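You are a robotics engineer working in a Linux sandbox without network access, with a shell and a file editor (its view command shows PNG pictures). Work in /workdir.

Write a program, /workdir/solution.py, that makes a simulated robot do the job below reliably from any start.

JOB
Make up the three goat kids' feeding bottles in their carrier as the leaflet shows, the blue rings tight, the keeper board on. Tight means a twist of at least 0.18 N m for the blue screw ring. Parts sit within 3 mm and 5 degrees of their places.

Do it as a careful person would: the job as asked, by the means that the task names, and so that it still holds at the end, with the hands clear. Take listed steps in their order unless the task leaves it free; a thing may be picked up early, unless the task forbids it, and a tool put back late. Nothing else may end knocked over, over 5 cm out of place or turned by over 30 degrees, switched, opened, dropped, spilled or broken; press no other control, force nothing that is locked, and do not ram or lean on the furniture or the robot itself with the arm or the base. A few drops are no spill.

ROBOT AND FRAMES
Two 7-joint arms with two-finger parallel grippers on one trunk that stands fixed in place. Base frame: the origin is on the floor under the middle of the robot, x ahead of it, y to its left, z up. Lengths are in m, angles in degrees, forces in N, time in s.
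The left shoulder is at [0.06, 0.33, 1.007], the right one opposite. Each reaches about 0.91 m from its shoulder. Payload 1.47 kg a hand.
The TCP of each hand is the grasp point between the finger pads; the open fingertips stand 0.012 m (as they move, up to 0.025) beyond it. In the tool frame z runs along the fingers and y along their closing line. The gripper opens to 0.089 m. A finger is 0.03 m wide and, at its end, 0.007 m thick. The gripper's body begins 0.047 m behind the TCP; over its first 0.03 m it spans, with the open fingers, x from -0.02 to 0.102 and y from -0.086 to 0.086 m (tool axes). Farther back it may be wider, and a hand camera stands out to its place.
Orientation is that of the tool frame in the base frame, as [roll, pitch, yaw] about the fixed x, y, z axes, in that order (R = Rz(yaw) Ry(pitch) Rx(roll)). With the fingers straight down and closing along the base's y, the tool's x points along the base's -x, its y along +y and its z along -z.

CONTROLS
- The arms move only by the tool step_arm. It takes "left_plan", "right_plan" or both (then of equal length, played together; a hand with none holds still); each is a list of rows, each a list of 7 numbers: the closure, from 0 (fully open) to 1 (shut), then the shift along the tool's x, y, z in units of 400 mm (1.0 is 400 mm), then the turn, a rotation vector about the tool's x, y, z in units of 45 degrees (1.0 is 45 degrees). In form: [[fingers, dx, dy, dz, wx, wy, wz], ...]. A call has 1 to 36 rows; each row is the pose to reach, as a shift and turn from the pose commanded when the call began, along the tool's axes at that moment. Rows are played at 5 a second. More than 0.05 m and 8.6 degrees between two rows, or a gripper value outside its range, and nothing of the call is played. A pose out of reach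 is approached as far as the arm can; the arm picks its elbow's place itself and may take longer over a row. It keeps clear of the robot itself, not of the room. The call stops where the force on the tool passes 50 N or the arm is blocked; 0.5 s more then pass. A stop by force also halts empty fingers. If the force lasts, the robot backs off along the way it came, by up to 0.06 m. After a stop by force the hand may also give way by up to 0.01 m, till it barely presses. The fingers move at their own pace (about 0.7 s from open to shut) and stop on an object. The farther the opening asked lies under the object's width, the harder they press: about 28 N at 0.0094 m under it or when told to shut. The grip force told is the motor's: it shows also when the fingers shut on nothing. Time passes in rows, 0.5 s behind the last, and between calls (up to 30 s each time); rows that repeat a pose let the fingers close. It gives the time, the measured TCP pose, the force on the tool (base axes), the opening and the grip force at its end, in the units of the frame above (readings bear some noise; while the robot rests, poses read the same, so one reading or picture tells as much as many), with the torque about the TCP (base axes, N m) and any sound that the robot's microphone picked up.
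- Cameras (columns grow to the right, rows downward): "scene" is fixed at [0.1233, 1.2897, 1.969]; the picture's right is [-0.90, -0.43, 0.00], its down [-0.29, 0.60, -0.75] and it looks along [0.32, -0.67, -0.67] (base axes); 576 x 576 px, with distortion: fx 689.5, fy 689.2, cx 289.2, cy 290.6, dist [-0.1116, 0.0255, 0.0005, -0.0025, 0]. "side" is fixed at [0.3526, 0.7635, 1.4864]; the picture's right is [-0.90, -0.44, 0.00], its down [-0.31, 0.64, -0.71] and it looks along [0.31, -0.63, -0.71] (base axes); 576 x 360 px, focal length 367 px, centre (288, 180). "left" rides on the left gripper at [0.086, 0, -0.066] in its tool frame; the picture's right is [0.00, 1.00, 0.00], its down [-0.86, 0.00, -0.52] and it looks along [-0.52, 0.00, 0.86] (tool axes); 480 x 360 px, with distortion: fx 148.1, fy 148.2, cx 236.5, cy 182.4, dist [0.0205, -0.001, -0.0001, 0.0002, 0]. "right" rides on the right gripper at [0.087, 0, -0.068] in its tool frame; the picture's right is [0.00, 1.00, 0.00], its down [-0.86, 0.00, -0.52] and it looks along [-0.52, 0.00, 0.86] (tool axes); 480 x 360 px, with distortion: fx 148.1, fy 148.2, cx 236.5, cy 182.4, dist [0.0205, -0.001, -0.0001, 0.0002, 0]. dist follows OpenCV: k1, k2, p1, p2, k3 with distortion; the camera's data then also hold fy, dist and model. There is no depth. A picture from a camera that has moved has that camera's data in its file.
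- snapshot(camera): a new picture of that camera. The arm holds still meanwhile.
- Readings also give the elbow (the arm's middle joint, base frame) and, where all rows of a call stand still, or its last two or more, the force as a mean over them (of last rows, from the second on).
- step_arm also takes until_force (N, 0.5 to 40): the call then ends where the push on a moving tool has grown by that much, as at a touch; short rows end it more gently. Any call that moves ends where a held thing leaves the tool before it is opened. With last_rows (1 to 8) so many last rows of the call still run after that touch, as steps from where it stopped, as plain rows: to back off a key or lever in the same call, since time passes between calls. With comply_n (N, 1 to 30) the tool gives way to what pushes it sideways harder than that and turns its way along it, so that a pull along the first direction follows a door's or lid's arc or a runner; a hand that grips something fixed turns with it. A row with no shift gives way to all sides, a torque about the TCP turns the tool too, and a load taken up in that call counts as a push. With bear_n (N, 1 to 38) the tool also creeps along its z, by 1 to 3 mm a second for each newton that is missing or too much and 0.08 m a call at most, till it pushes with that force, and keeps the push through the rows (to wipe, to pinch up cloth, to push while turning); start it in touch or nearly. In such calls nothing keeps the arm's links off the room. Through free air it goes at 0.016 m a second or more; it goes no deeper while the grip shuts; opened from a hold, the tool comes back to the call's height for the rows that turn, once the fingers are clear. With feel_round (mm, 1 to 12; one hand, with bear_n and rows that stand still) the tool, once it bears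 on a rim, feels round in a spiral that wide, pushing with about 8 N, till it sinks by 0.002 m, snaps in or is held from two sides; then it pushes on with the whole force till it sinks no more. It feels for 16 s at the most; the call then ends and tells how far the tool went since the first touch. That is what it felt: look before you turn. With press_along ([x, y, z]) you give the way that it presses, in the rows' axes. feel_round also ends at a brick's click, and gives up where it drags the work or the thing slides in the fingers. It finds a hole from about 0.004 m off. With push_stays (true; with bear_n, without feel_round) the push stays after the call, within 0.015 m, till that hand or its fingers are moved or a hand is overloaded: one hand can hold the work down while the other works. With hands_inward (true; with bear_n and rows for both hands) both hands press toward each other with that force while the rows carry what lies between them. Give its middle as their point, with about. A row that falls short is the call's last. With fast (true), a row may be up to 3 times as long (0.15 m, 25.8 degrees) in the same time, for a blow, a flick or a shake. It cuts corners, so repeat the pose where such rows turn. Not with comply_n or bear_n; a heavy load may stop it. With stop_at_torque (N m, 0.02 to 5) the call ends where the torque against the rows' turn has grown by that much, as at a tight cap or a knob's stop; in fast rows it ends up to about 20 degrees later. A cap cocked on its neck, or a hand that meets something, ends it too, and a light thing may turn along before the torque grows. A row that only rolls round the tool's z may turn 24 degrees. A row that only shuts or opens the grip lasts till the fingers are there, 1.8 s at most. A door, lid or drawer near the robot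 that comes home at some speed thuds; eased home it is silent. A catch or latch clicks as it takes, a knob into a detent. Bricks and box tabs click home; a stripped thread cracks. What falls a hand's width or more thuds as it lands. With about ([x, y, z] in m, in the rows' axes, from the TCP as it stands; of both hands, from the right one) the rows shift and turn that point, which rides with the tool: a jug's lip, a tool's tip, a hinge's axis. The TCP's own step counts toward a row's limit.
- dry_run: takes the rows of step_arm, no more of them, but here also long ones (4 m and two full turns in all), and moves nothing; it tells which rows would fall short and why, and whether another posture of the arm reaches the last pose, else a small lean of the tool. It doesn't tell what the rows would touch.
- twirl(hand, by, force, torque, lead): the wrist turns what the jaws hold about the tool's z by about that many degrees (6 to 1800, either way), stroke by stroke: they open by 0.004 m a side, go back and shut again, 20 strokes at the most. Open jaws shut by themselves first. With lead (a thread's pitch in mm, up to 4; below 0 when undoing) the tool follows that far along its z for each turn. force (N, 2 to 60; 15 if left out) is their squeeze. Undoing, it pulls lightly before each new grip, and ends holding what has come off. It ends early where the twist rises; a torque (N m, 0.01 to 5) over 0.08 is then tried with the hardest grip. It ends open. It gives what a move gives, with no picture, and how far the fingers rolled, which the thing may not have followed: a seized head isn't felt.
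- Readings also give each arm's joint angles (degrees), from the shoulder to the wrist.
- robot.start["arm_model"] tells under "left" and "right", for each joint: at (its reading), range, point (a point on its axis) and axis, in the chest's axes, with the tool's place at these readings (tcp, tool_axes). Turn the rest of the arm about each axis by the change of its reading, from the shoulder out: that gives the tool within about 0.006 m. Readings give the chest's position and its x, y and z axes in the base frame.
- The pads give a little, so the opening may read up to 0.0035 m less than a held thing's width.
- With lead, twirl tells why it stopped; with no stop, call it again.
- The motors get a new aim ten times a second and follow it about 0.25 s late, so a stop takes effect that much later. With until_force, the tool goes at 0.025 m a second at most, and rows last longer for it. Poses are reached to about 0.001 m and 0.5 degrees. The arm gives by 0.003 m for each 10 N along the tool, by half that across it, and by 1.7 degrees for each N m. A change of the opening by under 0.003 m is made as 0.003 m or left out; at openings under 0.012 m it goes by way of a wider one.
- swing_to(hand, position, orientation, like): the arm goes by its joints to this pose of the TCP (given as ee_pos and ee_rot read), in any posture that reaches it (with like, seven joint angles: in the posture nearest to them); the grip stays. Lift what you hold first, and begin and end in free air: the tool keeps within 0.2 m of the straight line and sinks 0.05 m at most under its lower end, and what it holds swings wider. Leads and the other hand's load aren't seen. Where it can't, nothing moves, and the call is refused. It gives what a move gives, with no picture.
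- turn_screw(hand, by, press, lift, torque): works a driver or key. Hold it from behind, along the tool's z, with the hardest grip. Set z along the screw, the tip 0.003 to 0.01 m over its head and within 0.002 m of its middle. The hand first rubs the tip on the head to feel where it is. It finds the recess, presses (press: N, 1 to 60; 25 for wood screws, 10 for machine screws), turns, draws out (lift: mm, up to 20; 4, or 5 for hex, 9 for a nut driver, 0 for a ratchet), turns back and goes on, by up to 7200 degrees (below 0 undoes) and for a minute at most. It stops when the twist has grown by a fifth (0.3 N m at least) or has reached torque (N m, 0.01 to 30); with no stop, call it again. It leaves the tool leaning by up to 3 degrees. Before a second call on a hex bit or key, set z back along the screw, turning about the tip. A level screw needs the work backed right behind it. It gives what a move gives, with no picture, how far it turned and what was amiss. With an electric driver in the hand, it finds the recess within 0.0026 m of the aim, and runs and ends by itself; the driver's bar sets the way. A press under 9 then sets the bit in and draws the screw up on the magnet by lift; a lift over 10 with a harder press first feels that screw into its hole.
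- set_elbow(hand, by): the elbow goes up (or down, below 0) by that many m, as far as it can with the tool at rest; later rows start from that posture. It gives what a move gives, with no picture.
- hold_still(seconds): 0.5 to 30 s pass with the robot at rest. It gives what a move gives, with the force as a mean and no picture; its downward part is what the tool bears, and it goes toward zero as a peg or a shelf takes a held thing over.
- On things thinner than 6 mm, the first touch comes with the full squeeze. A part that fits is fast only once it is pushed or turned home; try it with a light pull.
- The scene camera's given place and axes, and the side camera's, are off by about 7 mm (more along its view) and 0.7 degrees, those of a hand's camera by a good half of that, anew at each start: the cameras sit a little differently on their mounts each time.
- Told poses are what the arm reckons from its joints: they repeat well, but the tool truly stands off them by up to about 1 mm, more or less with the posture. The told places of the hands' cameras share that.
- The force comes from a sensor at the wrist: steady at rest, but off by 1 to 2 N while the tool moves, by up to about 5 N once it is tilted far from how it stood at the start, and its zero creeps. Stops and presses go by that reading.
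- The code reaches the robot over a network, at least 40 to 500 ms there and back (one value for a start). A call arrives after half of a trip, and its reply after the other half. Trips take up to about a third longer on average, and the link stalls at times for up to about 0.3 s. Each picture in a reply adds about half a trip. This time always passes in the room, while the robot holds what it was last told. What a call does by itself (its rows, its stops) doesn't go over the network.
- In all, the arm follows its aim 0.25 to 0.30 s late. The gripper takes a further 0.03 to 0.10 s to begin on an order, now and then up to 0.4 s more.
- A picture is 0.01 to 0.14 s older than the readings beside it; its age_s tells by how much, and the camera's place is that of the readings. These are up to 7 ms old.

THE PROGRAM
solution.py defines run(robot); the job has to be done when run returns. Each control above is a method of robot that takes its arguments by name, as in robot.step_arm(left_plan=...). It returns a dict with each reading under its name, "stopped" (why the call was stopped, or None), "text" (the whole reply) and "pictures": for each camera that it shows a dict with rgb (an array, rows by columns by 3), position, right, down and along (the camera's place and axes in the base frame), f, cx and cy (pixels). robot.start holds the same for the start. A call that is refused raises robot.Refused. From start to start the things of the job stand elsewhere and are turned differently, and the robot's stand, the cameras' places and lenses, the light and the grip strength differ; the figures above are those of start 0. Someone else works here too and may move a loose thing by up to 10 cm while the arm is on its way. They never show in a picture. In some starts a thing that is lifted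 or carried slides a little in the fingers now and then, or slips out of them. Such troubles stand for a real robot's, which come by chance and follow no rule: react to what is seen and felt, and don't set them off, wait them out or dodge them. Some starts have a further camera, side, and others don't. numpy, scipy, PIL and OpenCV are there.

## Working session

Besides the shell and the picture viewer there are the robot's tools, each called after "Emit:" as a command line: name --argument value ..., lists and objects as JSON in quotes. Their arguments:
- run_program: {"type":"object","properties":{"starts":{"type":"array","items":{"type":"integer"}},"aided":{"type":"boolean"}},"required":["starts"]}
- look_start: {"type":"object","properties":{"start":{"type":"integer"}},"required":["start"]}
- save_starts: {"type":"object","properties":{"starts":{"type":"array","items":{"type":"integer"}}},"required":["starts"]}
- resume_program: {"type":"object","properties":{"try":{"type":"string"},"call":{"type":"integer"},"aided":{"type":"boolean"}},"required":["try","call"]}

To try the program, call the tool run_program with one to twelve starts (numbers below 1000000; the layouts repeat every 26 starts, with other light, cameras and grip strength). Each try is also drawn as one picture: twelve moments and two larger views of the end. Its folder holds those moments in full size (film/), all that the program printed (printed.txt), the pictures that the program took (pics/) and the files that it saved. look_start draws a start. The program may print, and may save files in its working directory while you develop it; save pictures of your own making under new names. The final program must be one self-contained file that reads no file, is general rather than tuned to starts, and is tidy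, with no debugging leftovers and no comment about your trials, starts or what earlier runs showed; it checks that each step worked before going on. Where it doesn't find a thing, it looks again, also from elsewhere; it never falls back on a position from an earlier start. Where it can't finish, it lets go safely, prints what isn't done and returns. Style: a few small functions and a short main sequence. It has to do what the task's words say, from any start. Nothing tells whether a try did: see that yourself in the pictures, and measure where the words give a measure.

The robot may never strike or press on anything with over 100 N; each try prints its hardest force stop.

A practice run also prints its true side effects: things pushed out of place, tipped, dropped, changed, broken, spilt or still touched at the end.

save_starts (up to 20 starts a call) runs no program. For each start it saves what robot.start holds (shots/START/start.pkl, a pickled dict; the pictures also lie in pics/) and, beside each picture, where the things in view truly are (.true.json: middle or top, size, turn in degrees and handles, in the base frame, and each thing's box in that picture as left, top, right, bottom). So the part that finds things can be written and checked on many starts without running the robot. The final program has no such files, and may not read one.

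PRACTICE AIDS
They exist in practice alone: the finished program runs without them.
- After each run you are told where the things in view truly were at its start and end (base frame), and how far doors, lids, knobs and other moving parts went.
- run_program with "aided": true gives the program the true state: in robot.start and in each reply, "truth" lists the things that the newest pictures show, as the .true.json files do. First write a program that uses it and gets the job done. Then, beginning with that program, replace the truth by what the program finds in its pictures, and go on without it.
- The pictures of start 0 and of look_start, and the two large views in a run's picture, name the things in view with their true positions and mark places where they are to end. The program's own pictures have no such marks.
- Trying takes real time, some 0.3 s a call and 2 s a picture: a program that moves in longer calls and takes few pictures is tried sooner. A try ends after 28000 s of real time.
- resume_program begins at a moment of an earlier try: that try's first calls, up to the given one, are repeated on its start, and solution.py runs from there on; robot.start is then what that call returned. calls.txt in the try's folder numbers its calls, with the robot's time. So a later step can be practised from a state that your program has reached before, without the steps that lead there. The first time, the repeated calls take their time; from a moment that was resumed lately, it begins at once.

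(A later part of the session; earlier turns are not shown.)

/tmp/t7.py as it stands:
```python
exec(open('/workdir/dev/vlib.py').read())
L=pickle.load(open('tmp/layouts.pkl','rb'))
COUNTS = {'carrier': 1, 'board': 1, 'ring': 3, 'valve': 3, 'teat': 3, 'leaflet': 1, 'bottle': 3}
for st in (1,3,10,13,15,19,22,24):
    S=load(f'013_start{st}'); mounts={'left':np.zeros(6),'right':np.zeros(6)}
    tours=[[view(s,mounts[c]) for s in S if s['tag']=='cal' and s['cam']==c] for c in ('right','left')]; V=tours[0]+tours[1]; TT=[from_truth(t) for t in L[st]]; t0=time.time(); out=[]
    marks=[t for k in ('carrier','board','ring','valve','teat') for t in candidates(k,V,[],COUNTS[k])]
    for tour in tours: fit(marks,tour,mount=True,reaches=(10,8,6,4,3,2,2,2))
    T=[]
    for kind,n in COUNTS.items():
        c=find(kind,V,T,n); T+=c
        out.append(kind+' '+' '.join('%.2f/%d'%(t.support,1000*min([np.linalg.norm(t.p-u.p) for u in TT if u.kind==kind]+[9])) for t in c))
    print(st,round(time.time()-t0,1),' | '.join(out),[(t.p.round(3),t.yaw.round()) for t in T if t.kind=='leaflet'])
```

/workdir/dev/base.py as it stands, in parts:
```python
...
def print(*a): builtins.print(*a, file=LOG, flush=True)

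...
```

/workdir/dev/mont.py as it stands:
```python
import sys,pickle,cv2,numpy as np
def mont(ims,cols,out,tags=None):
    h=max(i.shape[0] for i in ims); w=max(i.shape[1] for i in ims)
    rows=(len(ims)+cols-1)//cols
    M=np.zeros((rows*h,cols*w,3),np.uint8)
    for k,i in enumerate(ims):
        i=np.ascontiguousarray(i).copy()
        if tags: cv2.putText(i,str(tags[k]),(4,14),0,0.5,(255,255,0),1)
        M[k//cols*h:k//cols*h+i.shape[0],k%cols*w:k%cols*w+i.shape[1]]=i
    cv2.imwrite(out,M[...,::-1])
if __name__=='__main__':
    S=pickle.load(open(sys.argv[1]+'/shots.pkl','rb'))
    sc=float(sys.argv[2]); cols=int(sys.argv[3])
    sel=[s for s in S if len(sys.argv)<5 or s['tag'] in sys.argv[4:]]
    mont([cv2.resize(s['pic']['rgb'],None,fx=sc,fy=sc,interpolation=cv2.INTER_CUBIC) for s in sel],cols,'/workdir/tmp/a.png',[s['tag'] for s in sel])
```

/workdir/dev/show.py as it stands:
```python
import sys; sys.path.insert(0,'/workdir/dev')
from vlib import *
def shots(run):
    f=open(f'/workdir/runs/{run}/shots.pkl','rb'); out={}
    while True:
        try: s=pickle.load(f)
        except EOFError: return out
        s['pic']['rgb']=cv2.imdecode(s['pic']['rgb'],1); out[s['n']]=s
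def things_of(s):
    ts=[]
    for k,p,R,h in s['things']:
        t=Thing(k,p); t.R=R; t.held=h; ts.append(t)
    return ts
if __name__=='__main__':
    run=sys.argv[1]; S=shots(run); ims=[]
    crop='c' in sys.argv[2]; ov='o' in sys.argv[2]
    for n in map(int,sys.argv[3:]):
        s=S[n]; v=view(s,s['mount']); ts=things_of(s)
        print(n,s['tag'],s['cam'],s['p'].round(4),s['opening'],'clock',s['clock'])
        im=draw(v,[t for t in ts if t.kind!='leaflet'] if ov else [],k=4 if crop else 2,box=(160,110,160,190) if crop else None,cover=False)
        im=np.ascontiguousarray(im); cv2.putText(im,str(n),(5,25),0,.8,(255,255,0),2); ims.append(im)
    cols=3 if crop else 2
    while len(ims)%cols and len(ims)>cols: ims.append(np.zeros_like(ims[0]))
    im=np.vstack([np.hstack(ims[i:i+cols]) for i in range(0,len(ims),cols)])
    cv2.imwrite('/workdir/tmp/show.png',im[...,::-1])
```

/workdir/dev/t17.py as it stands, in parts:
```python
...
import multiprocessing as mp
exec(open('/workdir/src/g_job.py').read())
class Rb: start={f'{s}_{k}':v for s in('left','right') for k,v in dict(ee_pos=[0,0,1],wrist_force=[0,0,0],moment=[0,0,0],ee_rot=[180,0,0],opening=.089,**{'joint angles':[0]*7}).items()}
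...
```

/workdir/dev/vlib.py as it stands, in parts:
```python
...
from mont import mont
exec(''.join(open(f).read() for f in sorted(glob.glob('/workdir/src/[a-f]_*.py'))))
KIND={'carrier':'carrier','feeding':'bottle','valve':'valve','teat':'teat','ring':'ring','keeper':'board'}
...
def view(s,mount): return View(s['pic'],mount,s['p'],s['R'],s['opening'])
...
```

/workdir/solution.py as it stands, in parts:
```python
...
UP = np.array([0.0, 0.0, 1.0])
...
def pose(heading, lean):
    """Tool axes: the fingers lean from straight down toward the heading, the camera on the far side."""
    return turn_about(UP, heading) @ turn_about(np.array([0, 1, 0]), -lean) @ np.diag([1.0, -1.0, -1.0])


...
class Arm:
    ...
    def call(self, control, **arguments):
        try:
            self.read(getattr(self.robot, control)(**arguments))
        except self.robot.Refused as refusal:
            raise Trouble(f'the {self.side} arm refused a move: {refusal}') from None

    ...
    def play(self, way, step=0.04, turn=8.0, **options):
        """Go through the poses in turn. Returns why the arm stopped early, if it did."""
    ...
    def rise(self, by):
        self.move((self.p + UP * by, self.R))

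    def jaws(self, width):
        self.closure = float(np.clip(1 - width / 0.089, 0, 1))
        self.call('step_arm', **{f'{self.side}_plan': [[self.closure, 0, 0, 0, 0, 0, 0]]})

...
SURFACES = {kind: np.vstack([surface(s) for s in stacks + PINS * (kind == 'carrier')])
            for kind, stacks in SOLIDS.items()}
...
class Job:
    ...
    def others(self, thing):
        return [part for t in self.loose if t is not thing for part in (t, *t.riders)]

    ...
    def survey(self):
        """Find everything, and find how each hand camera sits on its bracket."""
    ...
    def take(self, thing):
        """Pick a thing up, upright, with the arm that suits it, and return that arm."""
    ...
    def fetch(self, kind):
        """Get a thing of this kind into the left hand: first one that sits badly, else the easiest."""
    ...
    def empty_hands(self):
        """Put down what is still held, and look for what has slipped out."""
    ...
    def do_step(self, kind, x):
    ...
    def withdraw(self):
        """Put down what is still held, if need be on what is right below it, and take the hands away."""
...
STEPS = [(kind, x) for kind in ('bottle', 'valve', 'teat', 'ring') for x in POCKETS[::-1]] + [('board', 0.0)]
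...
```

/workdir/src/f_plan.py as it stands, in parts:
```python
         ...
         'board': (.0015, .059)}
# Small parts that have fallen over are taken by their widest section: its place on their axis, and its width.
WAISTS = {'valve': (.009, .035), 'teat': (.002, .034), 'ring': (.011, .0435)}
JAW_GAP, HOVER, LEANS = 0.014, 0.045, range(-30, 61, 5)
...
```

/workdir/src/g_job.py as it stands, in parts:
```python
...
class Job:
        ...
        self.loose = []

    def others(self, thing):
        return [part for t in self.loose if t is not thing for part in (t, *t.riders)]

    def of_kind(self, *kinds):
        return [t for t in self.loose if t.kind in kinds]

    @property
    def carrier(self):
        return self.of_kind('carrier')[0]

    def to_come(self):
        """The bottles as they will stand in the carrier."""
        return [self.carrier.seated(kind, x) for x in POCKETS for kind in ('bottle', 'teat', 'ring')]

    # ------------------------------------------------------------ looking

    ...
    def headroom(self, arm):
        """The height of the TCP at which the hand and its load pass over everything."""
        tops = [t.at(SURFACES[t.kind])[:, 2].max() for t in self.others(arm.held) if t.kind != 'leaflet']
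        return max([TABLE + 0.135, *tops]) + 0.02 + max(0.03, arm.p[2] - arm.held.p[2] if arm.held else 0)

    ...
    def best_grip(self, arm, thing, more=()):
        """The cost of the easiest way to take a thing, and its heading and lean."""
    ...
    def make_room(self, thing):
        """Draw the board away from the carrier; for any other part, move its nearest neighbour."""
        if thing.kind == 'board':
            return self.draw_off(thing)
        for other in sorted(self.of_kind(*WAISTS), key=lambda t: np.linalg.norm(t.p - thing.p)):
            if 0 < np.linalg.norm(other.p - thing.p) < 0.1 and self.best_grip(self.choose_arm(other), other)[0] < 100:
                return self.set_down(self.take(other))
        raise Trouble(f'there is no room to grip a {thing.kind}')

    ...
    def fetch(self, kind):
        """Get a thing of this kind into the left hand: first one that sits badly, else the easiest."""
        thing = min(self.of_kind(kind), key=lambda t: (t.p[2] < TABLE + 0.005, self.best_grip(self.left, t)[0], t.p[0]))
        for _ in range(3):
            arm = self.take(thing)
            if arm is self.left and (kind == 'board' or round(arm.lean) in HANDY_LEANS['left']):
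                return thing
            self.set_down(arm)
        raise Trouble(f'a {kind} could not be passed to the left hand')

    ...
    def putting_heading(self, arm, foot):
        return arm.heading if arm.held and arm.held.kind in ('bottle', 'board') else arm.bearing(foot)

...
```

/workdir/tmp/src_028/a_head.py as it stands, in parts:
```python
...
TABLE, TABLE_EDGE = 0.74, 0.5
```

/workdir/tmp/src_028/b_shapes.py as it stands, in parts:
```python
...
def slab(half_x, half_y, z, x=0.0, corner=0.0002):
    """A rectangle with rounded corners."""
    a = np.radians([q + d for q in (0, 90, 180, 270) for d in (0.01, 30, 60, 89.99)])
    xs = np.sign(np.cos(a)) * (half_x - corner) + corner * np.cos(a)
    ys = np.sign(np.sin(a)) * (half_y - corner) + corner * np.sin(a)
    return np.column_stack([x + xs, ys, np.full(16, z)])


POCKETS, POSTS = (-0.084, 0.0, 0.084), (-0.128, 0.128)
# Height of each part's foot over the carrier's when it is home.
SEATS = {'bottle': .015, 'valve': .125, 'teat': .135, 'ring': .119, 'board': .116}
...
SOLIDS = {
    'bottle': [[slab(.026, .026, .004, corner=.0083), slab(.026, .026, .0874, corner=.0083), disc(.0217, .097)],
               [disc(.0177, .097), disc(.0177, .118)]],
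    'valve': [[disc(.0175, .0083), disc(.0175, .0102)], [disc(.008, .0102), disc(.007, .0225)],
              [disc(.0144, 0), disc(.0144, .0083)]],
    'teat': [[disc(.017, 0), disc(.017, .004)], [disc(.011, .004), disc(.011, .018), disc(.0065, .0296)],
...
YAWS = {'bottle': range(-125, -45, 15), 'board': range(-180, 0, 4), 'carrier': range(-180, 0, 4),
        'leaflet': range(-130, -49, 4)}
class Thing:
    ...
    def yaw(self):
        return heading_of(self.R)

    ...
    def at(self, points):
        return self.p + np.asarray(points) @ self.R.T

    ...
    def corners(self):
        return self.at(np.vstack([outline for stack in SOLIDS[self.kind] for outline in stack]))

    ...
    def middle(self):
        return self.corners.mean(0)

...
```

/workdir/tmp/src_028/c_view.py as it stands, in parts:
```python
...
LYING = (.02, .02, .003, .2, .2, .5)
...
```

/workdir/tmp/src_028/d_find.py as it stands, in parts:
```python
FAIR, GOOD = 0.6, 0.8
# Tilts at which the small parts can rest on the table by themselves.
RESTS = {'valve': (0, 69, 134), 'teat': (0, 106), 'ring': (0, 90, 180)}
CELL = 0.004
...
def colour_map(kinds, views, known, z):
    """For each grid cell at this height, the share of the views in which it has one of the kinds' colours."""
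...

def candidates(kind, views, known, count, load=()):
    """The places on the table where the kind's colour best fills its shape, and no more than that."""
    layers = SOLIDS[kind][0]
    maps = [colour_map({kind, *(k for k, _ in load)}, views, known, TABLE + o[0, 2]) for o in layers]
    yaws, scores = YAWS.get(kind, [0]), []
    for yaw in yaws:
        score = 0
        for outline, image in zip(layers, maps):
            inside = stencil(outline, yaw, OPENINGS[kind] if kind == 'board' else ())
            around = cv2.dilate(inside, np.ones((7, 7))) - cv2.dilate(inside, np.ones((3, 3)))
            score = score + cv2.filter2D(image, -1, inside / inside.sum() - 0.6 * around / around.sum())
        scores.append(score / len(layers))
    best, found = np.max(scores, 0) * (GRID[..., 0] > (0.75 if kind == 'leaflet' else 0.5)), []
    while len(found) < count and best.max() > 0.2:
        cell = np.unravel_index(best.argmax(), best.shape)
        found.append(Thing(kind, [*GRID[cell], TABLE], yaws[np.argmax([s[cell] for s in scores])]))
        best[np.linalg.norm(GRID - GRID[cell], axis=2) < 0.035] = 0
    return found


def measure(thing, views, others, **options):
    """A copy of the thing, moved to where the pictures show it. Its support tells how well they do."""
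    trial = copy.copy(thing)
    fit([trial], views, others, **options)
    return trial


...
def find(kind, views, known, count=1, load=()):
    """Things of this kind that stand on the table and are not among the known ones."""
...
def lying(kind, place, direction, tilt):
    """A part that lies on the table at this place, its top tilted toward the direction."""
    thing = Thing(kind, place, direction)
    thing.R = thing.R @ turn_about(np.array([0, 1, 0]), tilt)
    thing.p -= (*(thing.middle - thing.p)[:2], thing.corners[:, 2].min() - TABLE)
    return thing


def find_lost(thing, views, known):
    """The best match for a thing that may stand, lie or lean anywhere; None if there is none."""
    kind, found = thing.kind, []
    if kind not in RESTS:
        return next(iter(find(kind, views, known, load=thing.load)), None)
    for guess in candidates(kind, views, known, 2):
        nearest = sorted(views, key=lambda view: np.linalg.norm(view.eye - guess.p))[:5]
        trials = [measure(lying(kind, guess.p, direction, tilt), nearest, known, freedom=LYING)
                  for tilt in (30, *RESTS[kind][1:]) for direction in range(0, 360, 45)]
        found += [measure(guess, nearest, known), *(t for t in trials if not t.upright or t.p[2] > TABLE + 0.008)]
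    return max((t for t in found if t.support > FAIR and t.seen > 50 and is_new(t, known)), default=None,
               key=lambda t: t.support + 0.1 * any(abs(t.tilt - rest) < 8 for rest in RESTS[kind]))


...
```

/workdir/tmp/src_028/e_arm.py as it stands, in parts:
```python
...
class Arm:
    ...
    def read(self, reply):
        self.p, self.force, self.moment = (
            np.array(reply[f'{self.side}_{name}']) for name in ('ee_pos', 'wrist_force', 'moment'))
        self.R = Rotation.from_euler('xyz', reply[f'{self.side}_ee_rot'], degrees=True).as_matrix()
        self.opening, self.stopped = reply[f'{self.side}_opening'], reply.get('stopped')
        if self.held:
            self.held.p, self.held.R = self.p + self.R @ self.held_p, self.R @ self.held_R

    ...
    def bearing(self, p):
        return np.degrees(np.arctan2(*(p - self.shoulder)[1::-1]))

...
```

```bash
cd /workdir && python3 dev/t7.py 023 025 026 028 > tmp/t7_before.txt 2>&1; python3 - <<'EOF'
def sub(f,old,new):
    s=open(f).read(); assert old in s,(f,old); open(f,'w').write(s.replace(old,new))
sub('src/b_shapes.py',"return self.corners.mean(0)","return (self.corners.min(0) + self.corners.max(0)) / 2")
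sub('src/d_find.py',"""# Tilts at which the small parts can rest on the table by themselves.
RESTS = {'valve'""","""# Tilts at which parts can rest on the table by themselves.
RESTS = {'bottle': (0, 90), 'valve'""")
sub('src/d_find.py',"""def candidates(kind, views, known, count, load=()):
    \"\"\"The places on the table where the kind's colour best fills its shape, and no more than that.\"\"\"
    layers = SOLIDS[kind][0]
    maps = [colour_map({kind, *(k for k, _ in load)}, views, known, TABLE + o[0, 2]) for o in layers]
    yaws, scores = YAWS.get(kind, [0]), []
""","""def candidates(kind, views, known, count, load=(), fallen=False):
    \"\"\"The places on the table where the kind's colour best fills its shape, and no more than that.\"\"\"
    layers, yaws, scores = SOLIDS[kind][0], YAWS.get(kind, [0]), []
    if fallen and kind == 'bottle':
        layers, yaws = [slab(.057, .026, .026)], range(0, 180, 10)
    maps = [colour_map({kind, *(k for k, _ in load)}, views, known, TABLE + o[0, 2]) for o in layers]
""")
sub('src/d_find.py',"""    kind, found = thing.kind, []
    if kind not in RESTS:
        return next(iter(find(kind, views, known, load=thing.load)), None)
    for guess in candidates(kind, views, known, 2):
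        nearest = sorted(views, key=lambda view: np.linalg.norm(view.eye - guess.p))[:5]
        trials = [measure(lying(kind, guess.p, direction, tilt), nearest, known, freedom=LYING)
                  for tilt in (30, *RESTS[kind][1:]) for direction in range(0, 360, 45)]
        found += [measure(guess, nearest, known), *(t for t in trials if not t.upright or t.p[2] > TABLE + 0.008)]
""","""    kind = thing.kind
    found = [] if kind in SMALL else find(kind, views, known, load=thing.load)
    for guess in candidates(kind, views, known, 2, fallen=True) if kind in RESTS else ():
        nearest = sorted(views, key=lambda view: np.linalg.norm(view.eye - guess.p))[:5]
        trials = [measure(lying(kind, guess.p, guess.yaw + turn, tilt), nearest, known, freedom=LYING)
                  for tilt in (30, *RESTS[kind][1:]) for turn in range(0, 360, 45)]
        found += [t for t in trials if not t.upright or t.p[2] > TABLE + 0.008]
        found += [measure(guess, nearest, known)] if kind in SMALL else []
""")
sub('src/d_find.py',"for rest in RESTS[kind]))","for rest in RESTS.get(kind, ())))")
sub('src/b_shapes.py',"POCKETS, POSTS = (-0.084, 0.0, 0.084), (-0.128, 0.128)\n","SMALL = ('valve', 'teat', 'ring')\nPOCKETS, POSTS = (-0.084, 0.0, 0.084), (-0.128, 0.128)\n")
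sub('src/f_plan.py',"""# Small parts that have fallen over are taken by their widest section: its place on their axis, and its width.
WAISTS = {'valve'""","""# Parts that have fallen over are taken by their widest section: its place on their axis, and its width.
WAISTS = {'bottle': (.067, .052), 'valve'""")
s=open('src/g_job.py').read().replace("self.of_kind(*WAISTS)","self.of_kind(*SMALL)"); open('src/g_job.py','w').write(s)
sub('src/g_job.py',"max(0.03, arm.p[2] - arm.held.p[2] if arm.held else 0)","max(0.03, np.linalg.norm(arm.held_p) if arm.held else 0)")
sub('src/g_job.py',"""        return arm.heading if arm.held and arm.held.kind in ('bottle', 'board') else arm.bearing(foot)""",
"""        square = arm.held and arm.held.kind not in SMALL and arm.held.upright
        return arm.heading if square else arm.bearing(foot)""")
EOF
cat > dev/t22.py <<'EOF'
import sys; sys.path.insert(0,'/workdir/dev')
from show import *
S=shots('028_start55')
for first in (12,21,30):
    ss=[S[n] for n in range(first,first+9)]; views=[view(s,s['mount']) for s in ss]
    ts=things_of(ss[0]); lost=min((t for t in ts if t.kind=='bottle'),key=lambda t:np.linalg.norm(t.p[:2]-(.64,.26))); known=[t for t in ts if t is not lost]
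    print([(g.p.round(3),g.yaw.round()) for g in candidates('bottle',views,known,3,fallen=True)])
    b=find_lost(lost,views,known)
    print(b and (b.at((0,0,.059)).round(4),b.R[:,2].round(2),b.support,b.seen))
EOF
python3 dev/t22.py; python3 dev/t7.py 023 025 026 028 > tmp/t7_after.txt 2>&1; paste -d'|' tmp/t7_before.txt <(cut -d'|' -f2 tmp/t7_after.txt)
```

```text
[(array([0.548, 0.458, 0.74 ]), np.float64(110.0)), (array([0.532, 0.49 , 0.74 ]), np.float64(120.0)), (array([0.952, 0.058, 0.74 ]), np.float64(10.0))]
(array([0.5474, 0.4633, 0.7658]), array([-0.39,  0.92, -0.  ]), np.float64(0.7902052371501481), 462)
[(array([0.548, 0.466, 0.74 ]), np.float64(110.0)), (array([0.56, 0.43, 0.74]), np.float64(110.0)), (array([0.532, 0.498, 0.74 ]), np.float64(110.0))]
(array([0.5473, 0.4634, 0.7658]), array([-0.39,  0.92,  0.  ]), np.float64(0.7864029468650309), 491)
[(array([0.548, 0.454, 0.74 ]), np.float64(120.0)), (array([0.532, 0.486, 0.74 ]), np.float64(120.0)), (array([0.952, 0.058, 0.74 ]), np.float64(10.0))]
(array([0.5475, 0.4631, 0.7657]), array([-0.39,  0.92, -0.01]), np.float64(0.831535424943367), 329)
multiprocessing.pool.RemoteTraceback: |multiprocessing.pool.RemoteTraceback: 
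"""|"""
Traceback (most recent call last):|Traceback (most recent call last):
  File "/workdir/dev/t7.py", line 19, in one|  File "/workdir/dev/t7.py", line 19, in one
    true=max(mine,key=lambda u:min(np.linalg.norm(t.at((0,0,HALF[kind]))-u['centre']) for t in same if t is not lost))|    true=max(mine,key=lambda u:min(np.linalg.norm(t.at((0,0,HALF[kind]))-u['centre']) for t in same if t is not lost))
  File "/workdir/dev/t7.py", line 19, in <lambda>|  File "/workdir/dev/t7.py", line 19, in <lambda>
    true=max(mine,key=lambda u:min(np.linalg.norm(t.at((0,0,HALF[kind]))-u['centre']) for t in same if t is not lost))|    true=max(mine,key=lambda u:min(np.linalg.norm(t.at((0,0,HALF[kind]))-u['centre']) for t in same if t is not lost))
ValueError: min() iterable argument is empty|ValueError: min() iterable argument is empty
"""|"""
|
The above exception was the direct cause of the following exception:|The above exception was the direct cause of the following exception:
|
Traceback (most recent call last):|Traceback (most recent call last):
  File "/workdir/dev/t7.py", line 25, in <module>|  File "/workdir/dev/t7.py", line 25, in <module>
    for r in p.map(one,[c for a in sys.argv[1:] for c in cases(a)]): print(r)|    for r in p.map(one,[c for a in sys.argv[1:] for c in cases(a)]): print(r)
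ValueError: min() iterable argument is empty|ValueError: min() iterable argument is empty
```

```bash
cd /workdir && sed -i "s/true=max(mine,key=lambda u:min(np.linalg.norm(t.at((0,0,HALF\[kind\]))-u\['centre'\]) for t in same if t is not lost))/true=max(mine,key=lambda u:min([9]+[np.linalg.norm(t.at((0,0,HALF[kind]))-u['centre']) for t in same if t is not lost]))/" dev/t7.py && sed -i "s#glob.glob('/workdir/src/\[a-f\]_\*.py')#glob.glob('/workdir/'+__import__('os').environ.get('SRC','src')+'/[a-f]_*.py')#" dev/vlib.py && SRC=tmp/src_028 python3 dev/t7.py 023 025 026 028 > tmp/t7_before.txt 2>&1; python3 dev/t7.py 023 025 026 028 > tmp/t7_after.txt 2>&1; paste -d'|' tmp/t7_before.txt <(cut -d'|' -f2 tmp/t7_after.txt) | cut -c1-150 | head -50
```

```text
start13 valve true [0.686, -0.017, 0.751] t0 | t0 s0.95/120 e2 5s| t0 s0.95/120 e2 5s
start13 teat true [0.134, 0.115, 0.057] t106 | None 3s| None 3s
start13 teat true [0.134, 0.115, 0.057] t106 | t110 s0.60/112 e897 d77 3s| None 3s
start13 teat true [0.134, 0.115, 0.057] t106 | None 3s| None 3s
start13 ring true [0.303, -0.007, 0.011] t180 | None 4s| None 4s
start17 valve true [0.594, -0.063, 0.751] t0 | t0 s0.97/139 e0 4s| t0 s0.97/139 e0 4s
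start17 teat true [0.2, -0.069, 0.057] t106 | t115 s0.71/82 e862 d-86 3s| None 3s
023_start17 ring no truth|023_start17 ring no truth
start18 valve true [0.66, -0.025, 0.752] t134 | t132 s0.91/111 e2 d-3 5s| t132 s0.91/109 e2 d-4 5s
start18 teat true [0.241, 0.718, 0.024] t0 | t131 s0.75/60 e1306 d-48 3s| t130 s0.69/61 e1307 d-47 3s
start18 teat true [0.241, 0.718, 0.024] t0 | t131 s0.63/68 e1305 d-94 3s| t131 s0.74/60 e1306 d-51 3s
start18 ring true [0.627, -0.157, 0.751] t180 | t177 s0.79/246 e2 4s| t177 s0.79/246 e2 4s
start20 valve true [0.585, -0.041, 0.752] t4 | t0 s0.86/139 e1 4s| t0 s0.86/139 e1 4s
start20 valve true [0.585, -0.041, 0.752] t4 | t0 s0.85/124 e1 4s| t0 s0.85/124 e1 4s
start20 teat true [0.517, -0.685, 0.011] t106 | t121 s0.79/65 e1287 d119 3s| t32 s0.87/60 e1285 d-45 3s
start20 ring true [0.725, -0.064, 0.751] t180 | t178 s0.89/346 e2 4s| t178 s0.89/346 e2 4s
start21 valve true [0.929, 0.29, 0.012] t134 | None 4s| None 4s
start21 teat true [0.67, -0.012, 0.766] t6 | t0 s0.83/73 e2 3s| t0 s0.83/73 e2 3s
start21 ring true [0.599, -0.032, 0.762] t90 | t90 s0.79/284 e0 d-71 5s| t90 s0.79/284 e0 d-71 4s
start22 valve true [0.637, 0.117, 0.752] t134 | t133 s0.89/132 e1 d-57 4s| t133 s0.89/129 e1 d-58 4s
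start22 teat true [0.538, -0.226, 0.751] t106 | t106 s0.99/119 e2 d-174 3s| t106 s1.00/121 e2 d-174 3s
start22 ring true [0.566, 0.111, 0.763] t180 | t177 s0.87/302 e1 4s| t177 s0.87/302 e1 4s
start17 valve true [0.575, -0.209, 0.751] t0 | t0 s1.00/120 e1 4s| t0 s1.00/120 e1 4s
start17 teat true [0.707, 0.428, 0.751] t106 | t108 s0.95/181 e2 d-40 3s| t108 s0.95/181 e2 d-40 3s
start17 teat true [0.641, 0.427, 0.751] t106 | t106 s0.97/177 e2 d11 3s| t104 s0.97/175 e2 d9 3s
start17 teat true [0.596, 0.419, 0.764] t0 | t0 s0.99/154 e1 3s| t0 s0.99/154 e1 3s
025_start17 ring no truth|025_start17 ring no truth
start18 valve true [0.595, -0.268, 0.751] t0 | t0 s1.00/118 e1 4s| t0 s1.00/118 e1 5s
start18 teat true [0.63, -0.08, 0.764] t0 | t0 s0.98/177 e1 3s| t0 s0.98/177 e1 3s
025_start18 ring no truth|025_start18 ring no truth
start18 ring true [0.589, 0.4, 0.762] t90 | t94 s0.74/232 e2 d10 4s| t94 s0.74/232 e2 d10 5s
start18 ring true [0.855, -0.214, 0.751] t0 | t0 s0.96/261 e1 5s| t0 s0.96/261 e1 4s
start21 valve true [0.614, -0.293, 0.751] t0 | t0 s0.98/123 e1 5s| t0 s0.98/123 e1 4s
start21 teat true [0.613, -0.144, 0.751] t106 | t105 s0.95/214 e1 d-18 3s| t105 s0.95/214 e1 d-18 3s
start21 teat true [0.559, -0.123, 0.751] t106 | t106 s0.98/178 e2 d17 3s| t106 s0.99/179 e2 d17 3s
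start21 ring true [0.666, 0.376, 0.751] t180 | t179 s0.87/220 e2 5s| t179 s0.87/220 e2 5s
start22 valve true [0.567, -0.107, 0.751] t0 | t0 s0.95/133 e1 5s| t0 s0.95/133 e1 4s
start22 teat true [0.562, 0.352, 0.751] t106 | t107 s0.93/165 e1 d171 3s| t107 s0.92/166 e1 d171 3s
start22 ring true [0.73, -0.074, 0.751] t0 | t0 s0.93/368 e1 5s| t0 s0.93/368 e1 5s
start44 bottle true [0.718, 0.147, 0.807] t0 | t0 s0.97/604 e112 1s| t0 s0.97/604 e112 4s
start44 valve true [0.533, -0.265, 0.752] t134 | t132 s0.97/72 e2 d-11 5s| t132 s0.97/72 e2 d-10 4s
start44 valve true [0.555, -0.261, 0.752] t133 | t126 s0.99/99 e2 d178 4s| t126 s0.99/100 e2 d177 4s
start44 valve true [0.576, -0.258, 0.751] t0 | t0 s1.00/109 e1 4s| t0 s1.00/109 e1 4s
start44 valve true [0.525, -0.265, 0.751] t0 | t0 s0.99/66 e1 4s| t0 s0.99/66 e1 4s
start44 valve true [0.517, -0.264, 0.751] t0 | t0 s1.00/58 e1 4s| t0 s1.00/58 e1 4s
start47 valve true [0.535, -0.163, 0.751] t0 | t0 s0.94/148 e1 5s| t0 s0.94/148 e1 4s
start49 bottle true [0.693, 0.414, 0.799] t0 | t0 s0.93/537 e1 1s| t0 s0.93/537 e1 4s
start49 ring true [0.777, -0.161, 0.751] t0 | t6 s0.74/270 e9 5s| t6 s0.74/270 e9 4s
start53 board true [0.579, 0.126, 0.746] t0 | t0 s0.95/2038 e1 1s| t0 s0.95/2038 e1 1s
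start62 valve true [0.62, -0.088, 0.751] t0 | t0 s0.94/150 e1 5s| t0 s0.94/150 e1 4s
```

```bash
cd /workdir && cat > dev/drops2.py <<'EOF'

# ======== dev: bottles toppled on purpose, to practise the recovery ========
import random
def drop(s, thing):
    a = s.left
    rnd = random.Random(int(abs(thing.p[0]) * 1e6))
    pts = np.vstack([t.at(SURFACES[t.kind]) for t in s.others(thing)]); tree = cKDTree(pts[:, :2])
    spots = [(min(tree.query((x, y))[0], x - .49, .11) + rnd.uniform(0, .02), x, y) for x in np.arange(.58, .72, .02) for y in np.arange(.3, .56, .02)]
    _, x, y = max(spots); c = np.array([x, y, .95])
    lean = rnd.choice([-30, 75, 75]); h = a.bearing(c) + rnd.uniform(-80, 80); R = pose(h, lean)
    p = c - R @ (a.held_p + a.held_R @ (0, 0, .05))
    a.play([(np.array([*a.p[:2], 1.02]), a.R), (np.array([*p[:2], 1.02]), R), (p - UP * .1, R)])
    a.play([(p - UP * .17, R)], until_force=4)
    a.jaws(.07); a.rise(.1); a.jaws(0); a.call('hold_still', seconds=2)
    G['truth'] = a.robot.snapshot(camera='scene')['truth']
    log('FALL', thing.kind, 'lean', lean, 'h%.0f' % h, [(u['centre'], u['tilt']) for u in G['truth'] if thing.kind in u['name'] and u['tilt'] > 5], 'call', G['calls'])
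def _run(robot):
    job = Job(robot); job.survey()
    for step in STEPS[:3]:
        try:
            thing = job.fetch('bottle'); drop(job, thing)
            job.empty_hands()
            job.fetch = lambda kind: job.take(thing) and thing
            job.do_step(*step); del job.fetch
        except Trouble as t: log('TROUBLE gave up', t); break
    job.withdraw()
EOF
dev/mk h; cat dev/drops2.py >> solution.py
```

```text
1161 solution.py
```

Emit:
run_program --starts '[3,8,11,24]' --aided true

```text
start 3: the program ran to its end; ended at 618 s after 320 calls; force stops 0; side effects: none; picture: runs/032_start3/film.png
truly, at the start (base frame, m): wooden bottle carrier middle [0.729, 0.147, 0.807], turned -85.0 degrees; square feeding bottle middle [0.617, 0.328, 0.799], turned -79.0 degrees; yellow flow valve middle [0.556, -0.063, 0.751], turned -68.0 degrees; red rubber teat middle [0.649, -0.064, 0.764], turned -100.0 degrees; square feeding bottle middle [0.697, 0.531, 0.799], turned -89.0 degrees; yellow flow valve middle [0.567, -0.132, 0.751], turned -82.0 degrees; red rubber teat middle [0.745, -0.164, 0.764], turned -108.0 degrees; square feeding bottle middle [0.708, 0.397, 0.799], turned -98.0 degrees; yellow flow valve middle [0.621, -0.193, 0.751], turned -117.0 degrees; red rubber teat middle [0.683, -0.224, 0.764], turned -77.0 degrees; dark keeper board middle [0.586, 0.122, 0.746], turned -89.0 degrees; blue screw ring middle [0.745, -0.079, 0.751], turned 28.0 degrees; blue screw ring middle [0.832, -0.025, 0.751], turned 34.0 degrees; blue screw ring middle [0.88, -0.106, 0.751], turned 23.0 degrees
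truly, at the end (base frame, m): wooden bottle carrier middle [0.729, 0.147, 0.807], turned -85.0 degrees; square feeding bottle middle [0.737, 0.064, 0.814], turned 5.0 degrees; yellow flow valve middle [0.556, -0.063, 0.751], turned -68.0 degrees; red rubber teat middle [0.649, -0.064, 0.764], turned -100.0 degrees; square feeding bottle middle [0.668, 0.566, 0.773], turned -63.0 degrees; yellow flow valve middle [0.567, -0.132, 0.751], turned -82.0 degrees; red rubber teat middle [0.745, -0.164, 0.764], turned -108.0 degrees; square feeding bottle middle [0.729, 0.147, 0.814], turned -85.0 degrees; yellow flow valve middle [0.621, -0.193, 0.751], turned -117.0 degrees; red rubber teat middle [0.683, -0.224, 0.764], turned -77.0 degrees; dark keeper board middle [0.586, 0.122, 0.746], turned -89.0 degrees; blue screw ring middle [0.745, -0.079, 0.751], turned 28.0 degrees; blue screw ring middle [0.832, -0.025, 0.751], turned 34.0 degrees; blue screw ring middle [0.88, -0.106, 0.751], turned 23.0 degrees

start 8: the program ran to its end; ended at 881 s after 408 calls; force stops 0; side effects: none; picture: runs/032_start8/film.png
truly, at the start (base frame, m): wooden bottle carrier middle [0.71, 0.151, 0.807], turned -99.0 degrees; square feeding bottle middle [0.572, 0.382, 0.799], turned -108.0 degrees; yellow flow valve middle [0.565, -0.02, 0.751], turned -73.0 degrees; red rubber teat middle [0.689, -0.069, 0.764], turned -91.0 degrees; square feeding bottle middle [0.603, 0.51, 0.799], turned -123.0 degrees; yellow flow valve middle [0.589, -0.131, 0.751], turned -127.0 degrees; red rubber teat middle [0.669, -0.124, 0.764], turned -90.0 degrees; square feeding bottle middle [0.772, 0.429, 0.799], turned -109.0 degrees; yellow flow valve middle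 [0.585, -0.243, 0.751], turned -122.0 degrees; red rubber teat middle [0.681, -0.22, 0.764], turned -55.0 degrees; dark keeper board middle [0.571, 0.169, 0.746], turned -84.0 degrees; blue screw ring middle [0.755, -0.101, 0.751], turned 22.0 degrees; blue screw ring middle [0.855, -0.129, 0.751], turned -1.0 degrees; blue screw ring middle [0.75, -0.201, 0.751], turned 30.0 degrees
truly, at the end (base frame, m): wooden bottle carrier middle [0.71, 0.151, 0.807], turned -99.0 degrees; square feeding bottle middle [0.71, 0.152, 0.814], turned -99.0 degrees; yellow flow valve middle [0.565, -0.02, 0.751], turned -73.0 degrees; red rubber teat middle [0.689, -0.069, 0.764], turned -91.0 degrees; square feeding bottle middle [0.697, 0.068, 0.814], turned 171.0 degrees; yellow flow valve middle [0.589, -0.131, 0.751], turned -127.0 degrees; red rubber teat middle [0.669, -0.124, 0.764], turned -90.0 degrees; square feeding bottle middle [0.663, 0.563, 0.773], turned -51.0 degrees; yellow flow valve middle [0.585, -0.243, 0.751], turned -122.0 degrees; red rubber teat middle [0.681, -0.22, 0.764], turned -55.0 degrees; dark keeper board middle [0.571, 0.169, 0.746], turned -84.0 degrees; blue screw ring middle [0.755, -0.101, 0.751], turned 22.0 degrees; blue screw ring middle [0.855, -0.129, 0.751], turned -1.0 degrees; blue screw ring middle [0.75, -0.201, 0.751], turned 30.0 degrees

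start 11: the program ran to its end; ended at 141 s after 63 calls; force stops 0; side effects: none; picture: runs/032_start11/film.png
truly, at the start (base frame, m): wooden bottle carrier middle [0.695, 0.189, 0.807], turned -84.0 degrees; square feeding bottle middle [0.617, 0.401, 0.799], turned -100.0 degrees; yellow flow valve middle [0.572, -0.005, 0.751], turned -63.0 degrees; red rubber teat middle [0.679, -0.058, 0.764], turned -101.0 degrees; square feeding bottle middle [0.622, 0.504, 0.799], turned -104.0 degrees; yellow flow valve middle [0.593, -0.12, 0.751], turned -70.0 degrees; red rubber teat middle [0.682, -0.125, 0.764], turned -69.0 degrees; square feeding bottle middle [0.718, 0.417, 0.799], turned -100.0 degrees; yellow flow valve middle [0.547, -0.194, 0.751], turned -82.0 degrees; red rubber teat middle [0.651, -0.212, 0.764], turned -63.0 degrees; dark keeper board middle [0.59, 0.193, 0.746], turned -92.0 degrees; blue screw ring middle [0.768, -0.038, 0.751], turned -2.0 degrees; blue screw ring middle [0.858, -0.168, 0.751], turned -22.0 degrees; blue screw ring middle [0.736, -0.191, 0.751], turned 5.0 degrees
truly, at the end (base frame, m): wooden bottle carrier middle [0.754, 0.16, 0.807], turned -85.0 degrees; square feeding bottle middle [0.604, 0.401, 0.799], turned -102.0 degrees; yellow flow valve middle [0.572, -0.005, 0.751], turned -63.0 degrees; red rubber teat middle [0.679, -0.058, 0.764], turned -101.0 degrees; square feeding bottle middle [0.622, 0.504, 0.799], turned -104.0 degrees; yellow flow valve middle [0.593, -0.12, 0.751], turned -70.0 degrees; red rubber teat middle [0.682, -0.125, 0.764], turned -69.0 degrees; square feeding bottle middle [0.664, 0.401, 0.766], turned -106.0 degrees; yellow flow valve middle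 [0.547, -0.194, 0.751], turned -82.0 degrees; red rubber teat middle [0.651, -0.212, 0.764], turned -63.0 degrees; dark keeper board middle [0.59, 0.193, 0.746], turned -92.0 degrees; blue screw ring middle [0.768, -0.038, 0.751], turned -2.0 degrees; blue screw ring middle [0.858, -0.168, 0.751], turned -22.0 degrees; blue screw ring middle [0.736, -0.191, 0.751], turned 5.0 degrees

start 24: the program ran to its end; ended at 582 s after 298 calls; force stops 0; side effects: none; picture: runs/032_start24/film.png
truly, at the start (base frame, m): wooden bottle carrier middle [0.699, 0.167, 0.807], turned -85.0 degrees; square feeding bottle middle [0.549, 0.39, 0.799], turned -91.0 degrees; yellow flow valve middle [0.577, -0.054, 0.751], turned -87.0 degrees; red rubber teat middle [0.704, -0.045, 0.764], turned -108.0 degrees; square feeding bottle middle [0.729, 0.52, 0.799], turned -89.0 degrees; yellow flow valve middle [0.553, -0.112, 0.751], turned -99.0 degrees; red rubber teat middle [0.682, -0.116, 0.764], turned -63.0 degrees; square feeding bottle middle [0.806, 0.309, 0.799], turned -97.0 degrees; yellow flow valve middle [0.559, -0.213, 0.751], turned -74.0 degrees; red rubber teat middle [0.654, -0.248, 0.764], turned -98.0 degrees; dark keeper board middle [0.573, 0.193, 0.746], turned -89.0 degrees; blue screw ring middle [0.797, 0.018, 0.751], turned -18.0 degrees; blue screw ring middle [0.867, -0.116, 0.751], turned -25.0 degrees; blue screw ring middle [0.758, -0.229, 0.751], turned -26.0 degrees
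truly, at the end (base frame, m): wooden bottle carrier middle [0.699, 0.167, 0.807], turned -85.0 degrees; square feeding bottle middle [0.706, 0.084, 0.814], turned 5.0 degrees; yellow flow valve middle [0.577, -0.054, 0.751], turned -87.0 degrees; red rubber teat middle [0.704, -0.045, 0.764], turned -108.0 degrees; square feeding bottle middle [0.6, 0.52, 0.773], turned -116.0 degrees; yellow flow valve middle [0.553, -0.112, 0.751], turned -99.0 degrees; red rubber teat middle [0.682, -0.116, 0.764], turned -63.0 degrees; square feeding bottle middle [0.698, 0.168, 0.814], turned -85.0 degrees; yellow flow valve middle [0.559, -0.213, 0.751], turned -74.0 degrees; red rubber teat middle [0.654, -0.248, 0.764], turned -98.0 degrees; dark keeper board middle [0.573, 0.193, 0.746], turned -89.0 degrees; blue screw ring middle [0.797, 0.018, 0.751], turned -18.0 degrees; blue screw ring middle [0.867, -0.116, 0.751], turned -25.0 degrees; blue screw ring middle [0.758, -0.229, 0.751], turned -26.0 degrees
```

```bash
cd /workdir && for s in 3 8 11 24; do echo == $s; grep -E "FALL|SEARCHED|TROUBLE|take|set_down|DONE|TEXT|Error|MOVED|UNSEEN" runs/032_start$s/log.txt | sed -E 's/ q\[[^]]*\]//; s/ open .*//; s/bottle //' | cut -c1-105 | awk '!s[substr($0,8,22)]++ || /take|SEARCH|set_down/' | head -34; done
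```

```text
== 3
  60.0 take #11 left True [0.617 0.328 0.76 ] h-40 l15
  76.2 FALL lean 75 h88 [([0.56, 0.468, 0.766], 90)] call 36
 159.3   SEARCHED e[-1.1 0.7 0.5] tilt90/89 y-0.5 s0.98/480
 188.3 take #31 left True [0.559 0.528 0.786] h90 l60
 207.9 set_down left [0.592 0.442 0.864]
 240.9   SEARCHED e[-1.0 -0.1 -0.0] tilt0/0 y1.0 s0.98/480
 257.8 take #43 left True [0.579 0.441 0.76 ] h-38 l15
 276.5 DONE #45 call 138
 288.7 take #47 left True [0.707 0.397 0.76 ] h-14 l15
 303.3 FALL lean 75 h-48 [([0.615, 0.38, 0.766], 90)] call 153
 339.1   SEARCHED e[0.6 -1.2 1.8] tilt90/89 y14.5 s0.95/559
 366.7 take #58 left True [0.653 0.333 0.786] h-50 l60
 385.6 set_down left [0.613 0.36  0.868]
 418.1   SEARCHED e[-0.6 -0.1 0.0] tilt0/0 y0.1 s0.95/559
 436.6 take #71 left True [0.601 0.359 0.761] h-7 l15
 455.5 DONE #73 call 235
 469.2 take #75 left True [0.696 0.531 0.76 ] h-42 l15
 484.3 FALL lean 75 h28 [([0.668, 0.566, 0.773], 90)] call 252
 609.8 TROUBLE in search a is lost call 318
 609.8 TROUBLE gave up a is lost
== 8
  64.2 take #11 left True [0.602 0.51  0.76 ] h8 l15
  79.6 FALL lean -30 h-12 [([0.626, 0.562, 0.766], 90)] call 37
 120.2   SEARCHED e[-0.7 -1.0 3.5] tilt90/87 y-13.0 s0.97/420
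 149.9 take #22 left True [0.565 0.569 0.786] h-6 l-15
 171.4 set_down left [0.783 0.559 0.859]
 209.3   SEARCHED e[0.3 0.4 -0.0] tilt0/0 y-0.1 s0.97/420
 233.0 take #35 left True [0.78 0.56 0.76] h18 l15
 257.3 DONE #37 call 121
 273.3 take #39 left True [0.571 0.382 0.76 ] h-14 l15
 289.7 FALL lean 75 h69 [([0.614, 0.438, 0.766], 90)] call 138
 379.7   SEARCHED e[0.4 0.4 0.9] tilt90/89 y-32.6 s1.00/489
 409.5 take #59 left True [0.632 0.494 0.786] h72 l60
 428.0 set_down left [0.592 0.446 0.872]
 464.3   SEARCHED e[0.1 0.8 -0.0] tilt0/0 y1.0 s1.00/489
 482.1 take #71 left True [0.56  0.44  0.759] h12 l15
 505.3 DONE #73 call 242
 517.1 take #75 left True [0.772 0.429 0.76 ] h28 l15
 532.6 FALL lean 75 h39 [([0.663, 0.563, 0.773], 90)] call 256
 572.7   SEARCHED e[0.9 0.2 0.0] tilt90/89 y-7.0 s0.97/447
 592.4   UNSEEN #85 e[0.9 0.2 0.0] tilt90/89 y-7.0 s0.97/447
 594.4   UNSEEN #86 e[0.9 0.2 0.0] tilt90/89 y-7.0 s0.97/447
 633.7   SEARCHED e[1.1 0.5 -0.4] tilt90/89 y-8.4 s0.97/447
 633.7 take #95 left False [0.711 0.599 0.772] h-0 l25
 646.9 take #96 left False [0.708 0.596 0.776] h38 l60
 649.0   UNSEEN #97 e[-1.4 -1.3 16.5] tilt90/77 y-2.8 s0.97/447
 651.0   UNSEEN #98 e[-1.4 -1.3 16.5] tilt90/77 y-2.8 s0.97/447
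 689.8   SEARCHED e[0.9 -0.2 0.1] tilt90/89 y-10.7 s0.97/447
 689.8 take #107 left False [0.711 0.599 0.772] h-0 l25
 702.5   UNSEEN #108 e[0.9 -0.2 0.1] tilt90/89 y-10.7 s0.97/447
 704.6   UNSEEN #109 e[0.9 -0.2 0.1] tilt90/89 y-10.7 s0.97/447
 744.1   SEARCHED e[0.9 0.2 -0.5] tilt90/88 y-11.6 s0.97/447
 744.1 take #118 left False [0.711 0.599 0.771] h-0 l25
 756.8   UNSEEN #119 e[0.9 0.2 -0.5] tilt90/88 y-11.6 s0.97/447
 758.9   UNSEEN #120 e[0.9 0.2 -0.5] tilt90/88 y-11.6 s0.97/447
== 11
  58.2 take #11 left True [0.717 0.417 0.76 ] h-62 l15
  72.5 FALL lean 75 h42 [([0.664, 0.401, 0.766], 90)] call 39
 107.1   SEARCHED e[1.1 3.7 0.3] tilt90/83 y-25.7 s0.98/535
 107.1 TROUBLE in make_room there is no room to grip a call 61
 107.1 TROUBLE gave up there is no room to grip a bottle
== 24
  61.0 take #11 left True [0.549 0.39  0.76 ] h-53 l15
  77.6 FALL lean -30 h-3 [([0.633, 0.43, 0.766], 90)] call 37
 114.6   SEARCHED e[-1.9 0.1 1.4] tilt90/88 y-14.7 s0.99/395
 144.0 take #22 left True [0.574 0.424 0.787] h6 l-20
 167.6 set_down left [0.776 0.419 0.86 ]
 202.4   SEARCHED e[-1.0 0.5 -0.0] tilt0/0 y0.2 s0.99/395
 223.9 take #35 left True [0.781 0.422 0.76 ] h-43 l15
 244.0 DONE #37 call 122
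 257.0 take #39 left True [0.806 0.309 0.76 ] h-12 l15
 272.3 FALL lean 75 h-16 [([0.598, 0.561, 0.766], 90)] call 138
 309.9   SEARCHED e[1.6 -1.2 0.9] tilt90/89 y-32.5 s0.98/727
 337.7 take #50 left True [0.653 0.541 0.786] h-21 l60
 354.0 set_down left [0.592 0.444 0.866]
 388.3   SEARCHED e[-1.0 -0.4 -0.0] tilt0/0 y0.8 s0.98/727
 404.7 take #62 left True [0.581 0.441 0.76 ] h2 l15
 424.3 DONE #64 call 216
 434.8 take #66 left True [0.729 0.52  0.76 ] h-44 l15
 449.6 FALL lean 75 h-26 [([0.6, 0.52, 0.773], 90)] call 230
 573.4 TROUBLE in search a is lost call 296
 573.4 TROUBLE gave up a is lost
```

```bash
cd /workdir; python3 - <<'EOF'
def sub(f,old,new):
    s=open(f).read(); assert old in s,(f,old); open(f,'w').write(s.replace(old,new))
sub('src/g_job.py',"""        thing = min(self.of_kind(kind), key=lambda t: (t.p[2] < TABLE + 0.005, self.best_grip(self.left, t)[0], t.p[0]))
""","""        thing = min(self.of_kind(kind), key=lambda t: (not self.carrier.bears(t), self.best_grip(self.left, t)[0]))
""")
sub('src/b_shapes.py',"""    @property
    def riders(self):""","""    def bears(self, thing):
        return np.all(abs((thing.middle - self.p) @ self.R)[:2] < (0.14, 0.04))

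    @property
    def riders(self):""")
EOF
grep -H "MOVED" runs/0{14,16,19,26,28,32}*/log.txt | awk -F: '!s[$1]++' | sed -E 's/runs\///; s/\/log.txt//; s/ tilt.*//' | cut -c1-110; ls -d runs/0{14,16,19,26,28,32}* | wc -l; cat dev/moves.py | head -20
```

```text
019_start10: 282.3   MOVED #50 target [ 0.642 -0.07 ] by [14.0 -89.7] valve e[0.2 -0.0 0.4]
019_start13: 477.0   MOVED #52 target [ 0.628 -0.07 ] by [-52.3 70.5] ring e[6.1 -8.8 0.0]
026_start37: 653.2   MOVED #58 target [ 0.777 -0.1  ] by [56.2 -19.9] ring e[-0.3 -0.9 0.0]
026_start44: 710.3   MOVED #120 target [0.774 0.016] by [13.1 97.9] ring e[-0.5 -1.3 -0.0]
026_start47: 188.4   MOVED #27 target [ 0.545 -0.098] by [-31.3 67.4] valve e[-2.2 1.4 0.4]
028_start53: 219.6   MOVED #26 target [ 0.571 -0.079] by [-80.3 52.8] valve e[-0.2 0.7 0.4]
028_start54: 828.0   MOVED #65 target [0.609 0.267] by [9.0 70.6] board e[-1.8 -9.7 -0.0]
028_start55: 240.2   MOVED #39 target [0.559 0.433] by [-83.9 175.3] bottle e[14.4 -32.9 33.0]
028_start56: 316.5   MOVED #38 target [ 0.8   -0.152] by [94.1 -10.4] teat e[-0.6 0.7 0.0]
028_start57: 326.3   MOVED #45 target [ 0.73  -0.134] by [50.5 6.5] teat e[-1.7 -0.6 0.0]
028_start59: 204.5   MOVED #27 target [ 0.606 -0.082] by [33.7 -40.8] valve e[0.7 0.9 0.4]
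48
import sys; sys.path.insert(0,'/workdir/dev')
from show import *
def raw(run):
    f=open(f'{run}/shots.pkl','rb')
    while True:
        try: yield pickle.load(f)
        except EOFError: return
for run in sorted(r for p in sys.argv[1:] for r in glob.glob(f'/workdir/runs/{p}*')):
    told=[]
    for s in raw(run):
        ts=things_of(s)
        if len(ts)<14: continue
        for u in parts(s):
            T=from_truth(u)
            if T.p[2]>TABLE+.002: continue
            same=[t for t in ts if t.kind==T.kind]; m=min(same,key=lambda t:np.linalg.norm(t.p-T.p))
            if np.linalg.norm(m.p-T.p)>.018 and not any(np.linalg.norm(T.p-q)<.005 for q in told):
                told.append(T.p)
                tr=[from_truth(w) for w in parts(s) if kind_of(w)==T.kind]
                gone=[t for t in same if all(np.linalg.norm(t.p-w.p)>.01 for w in tr) and not t.held]
```

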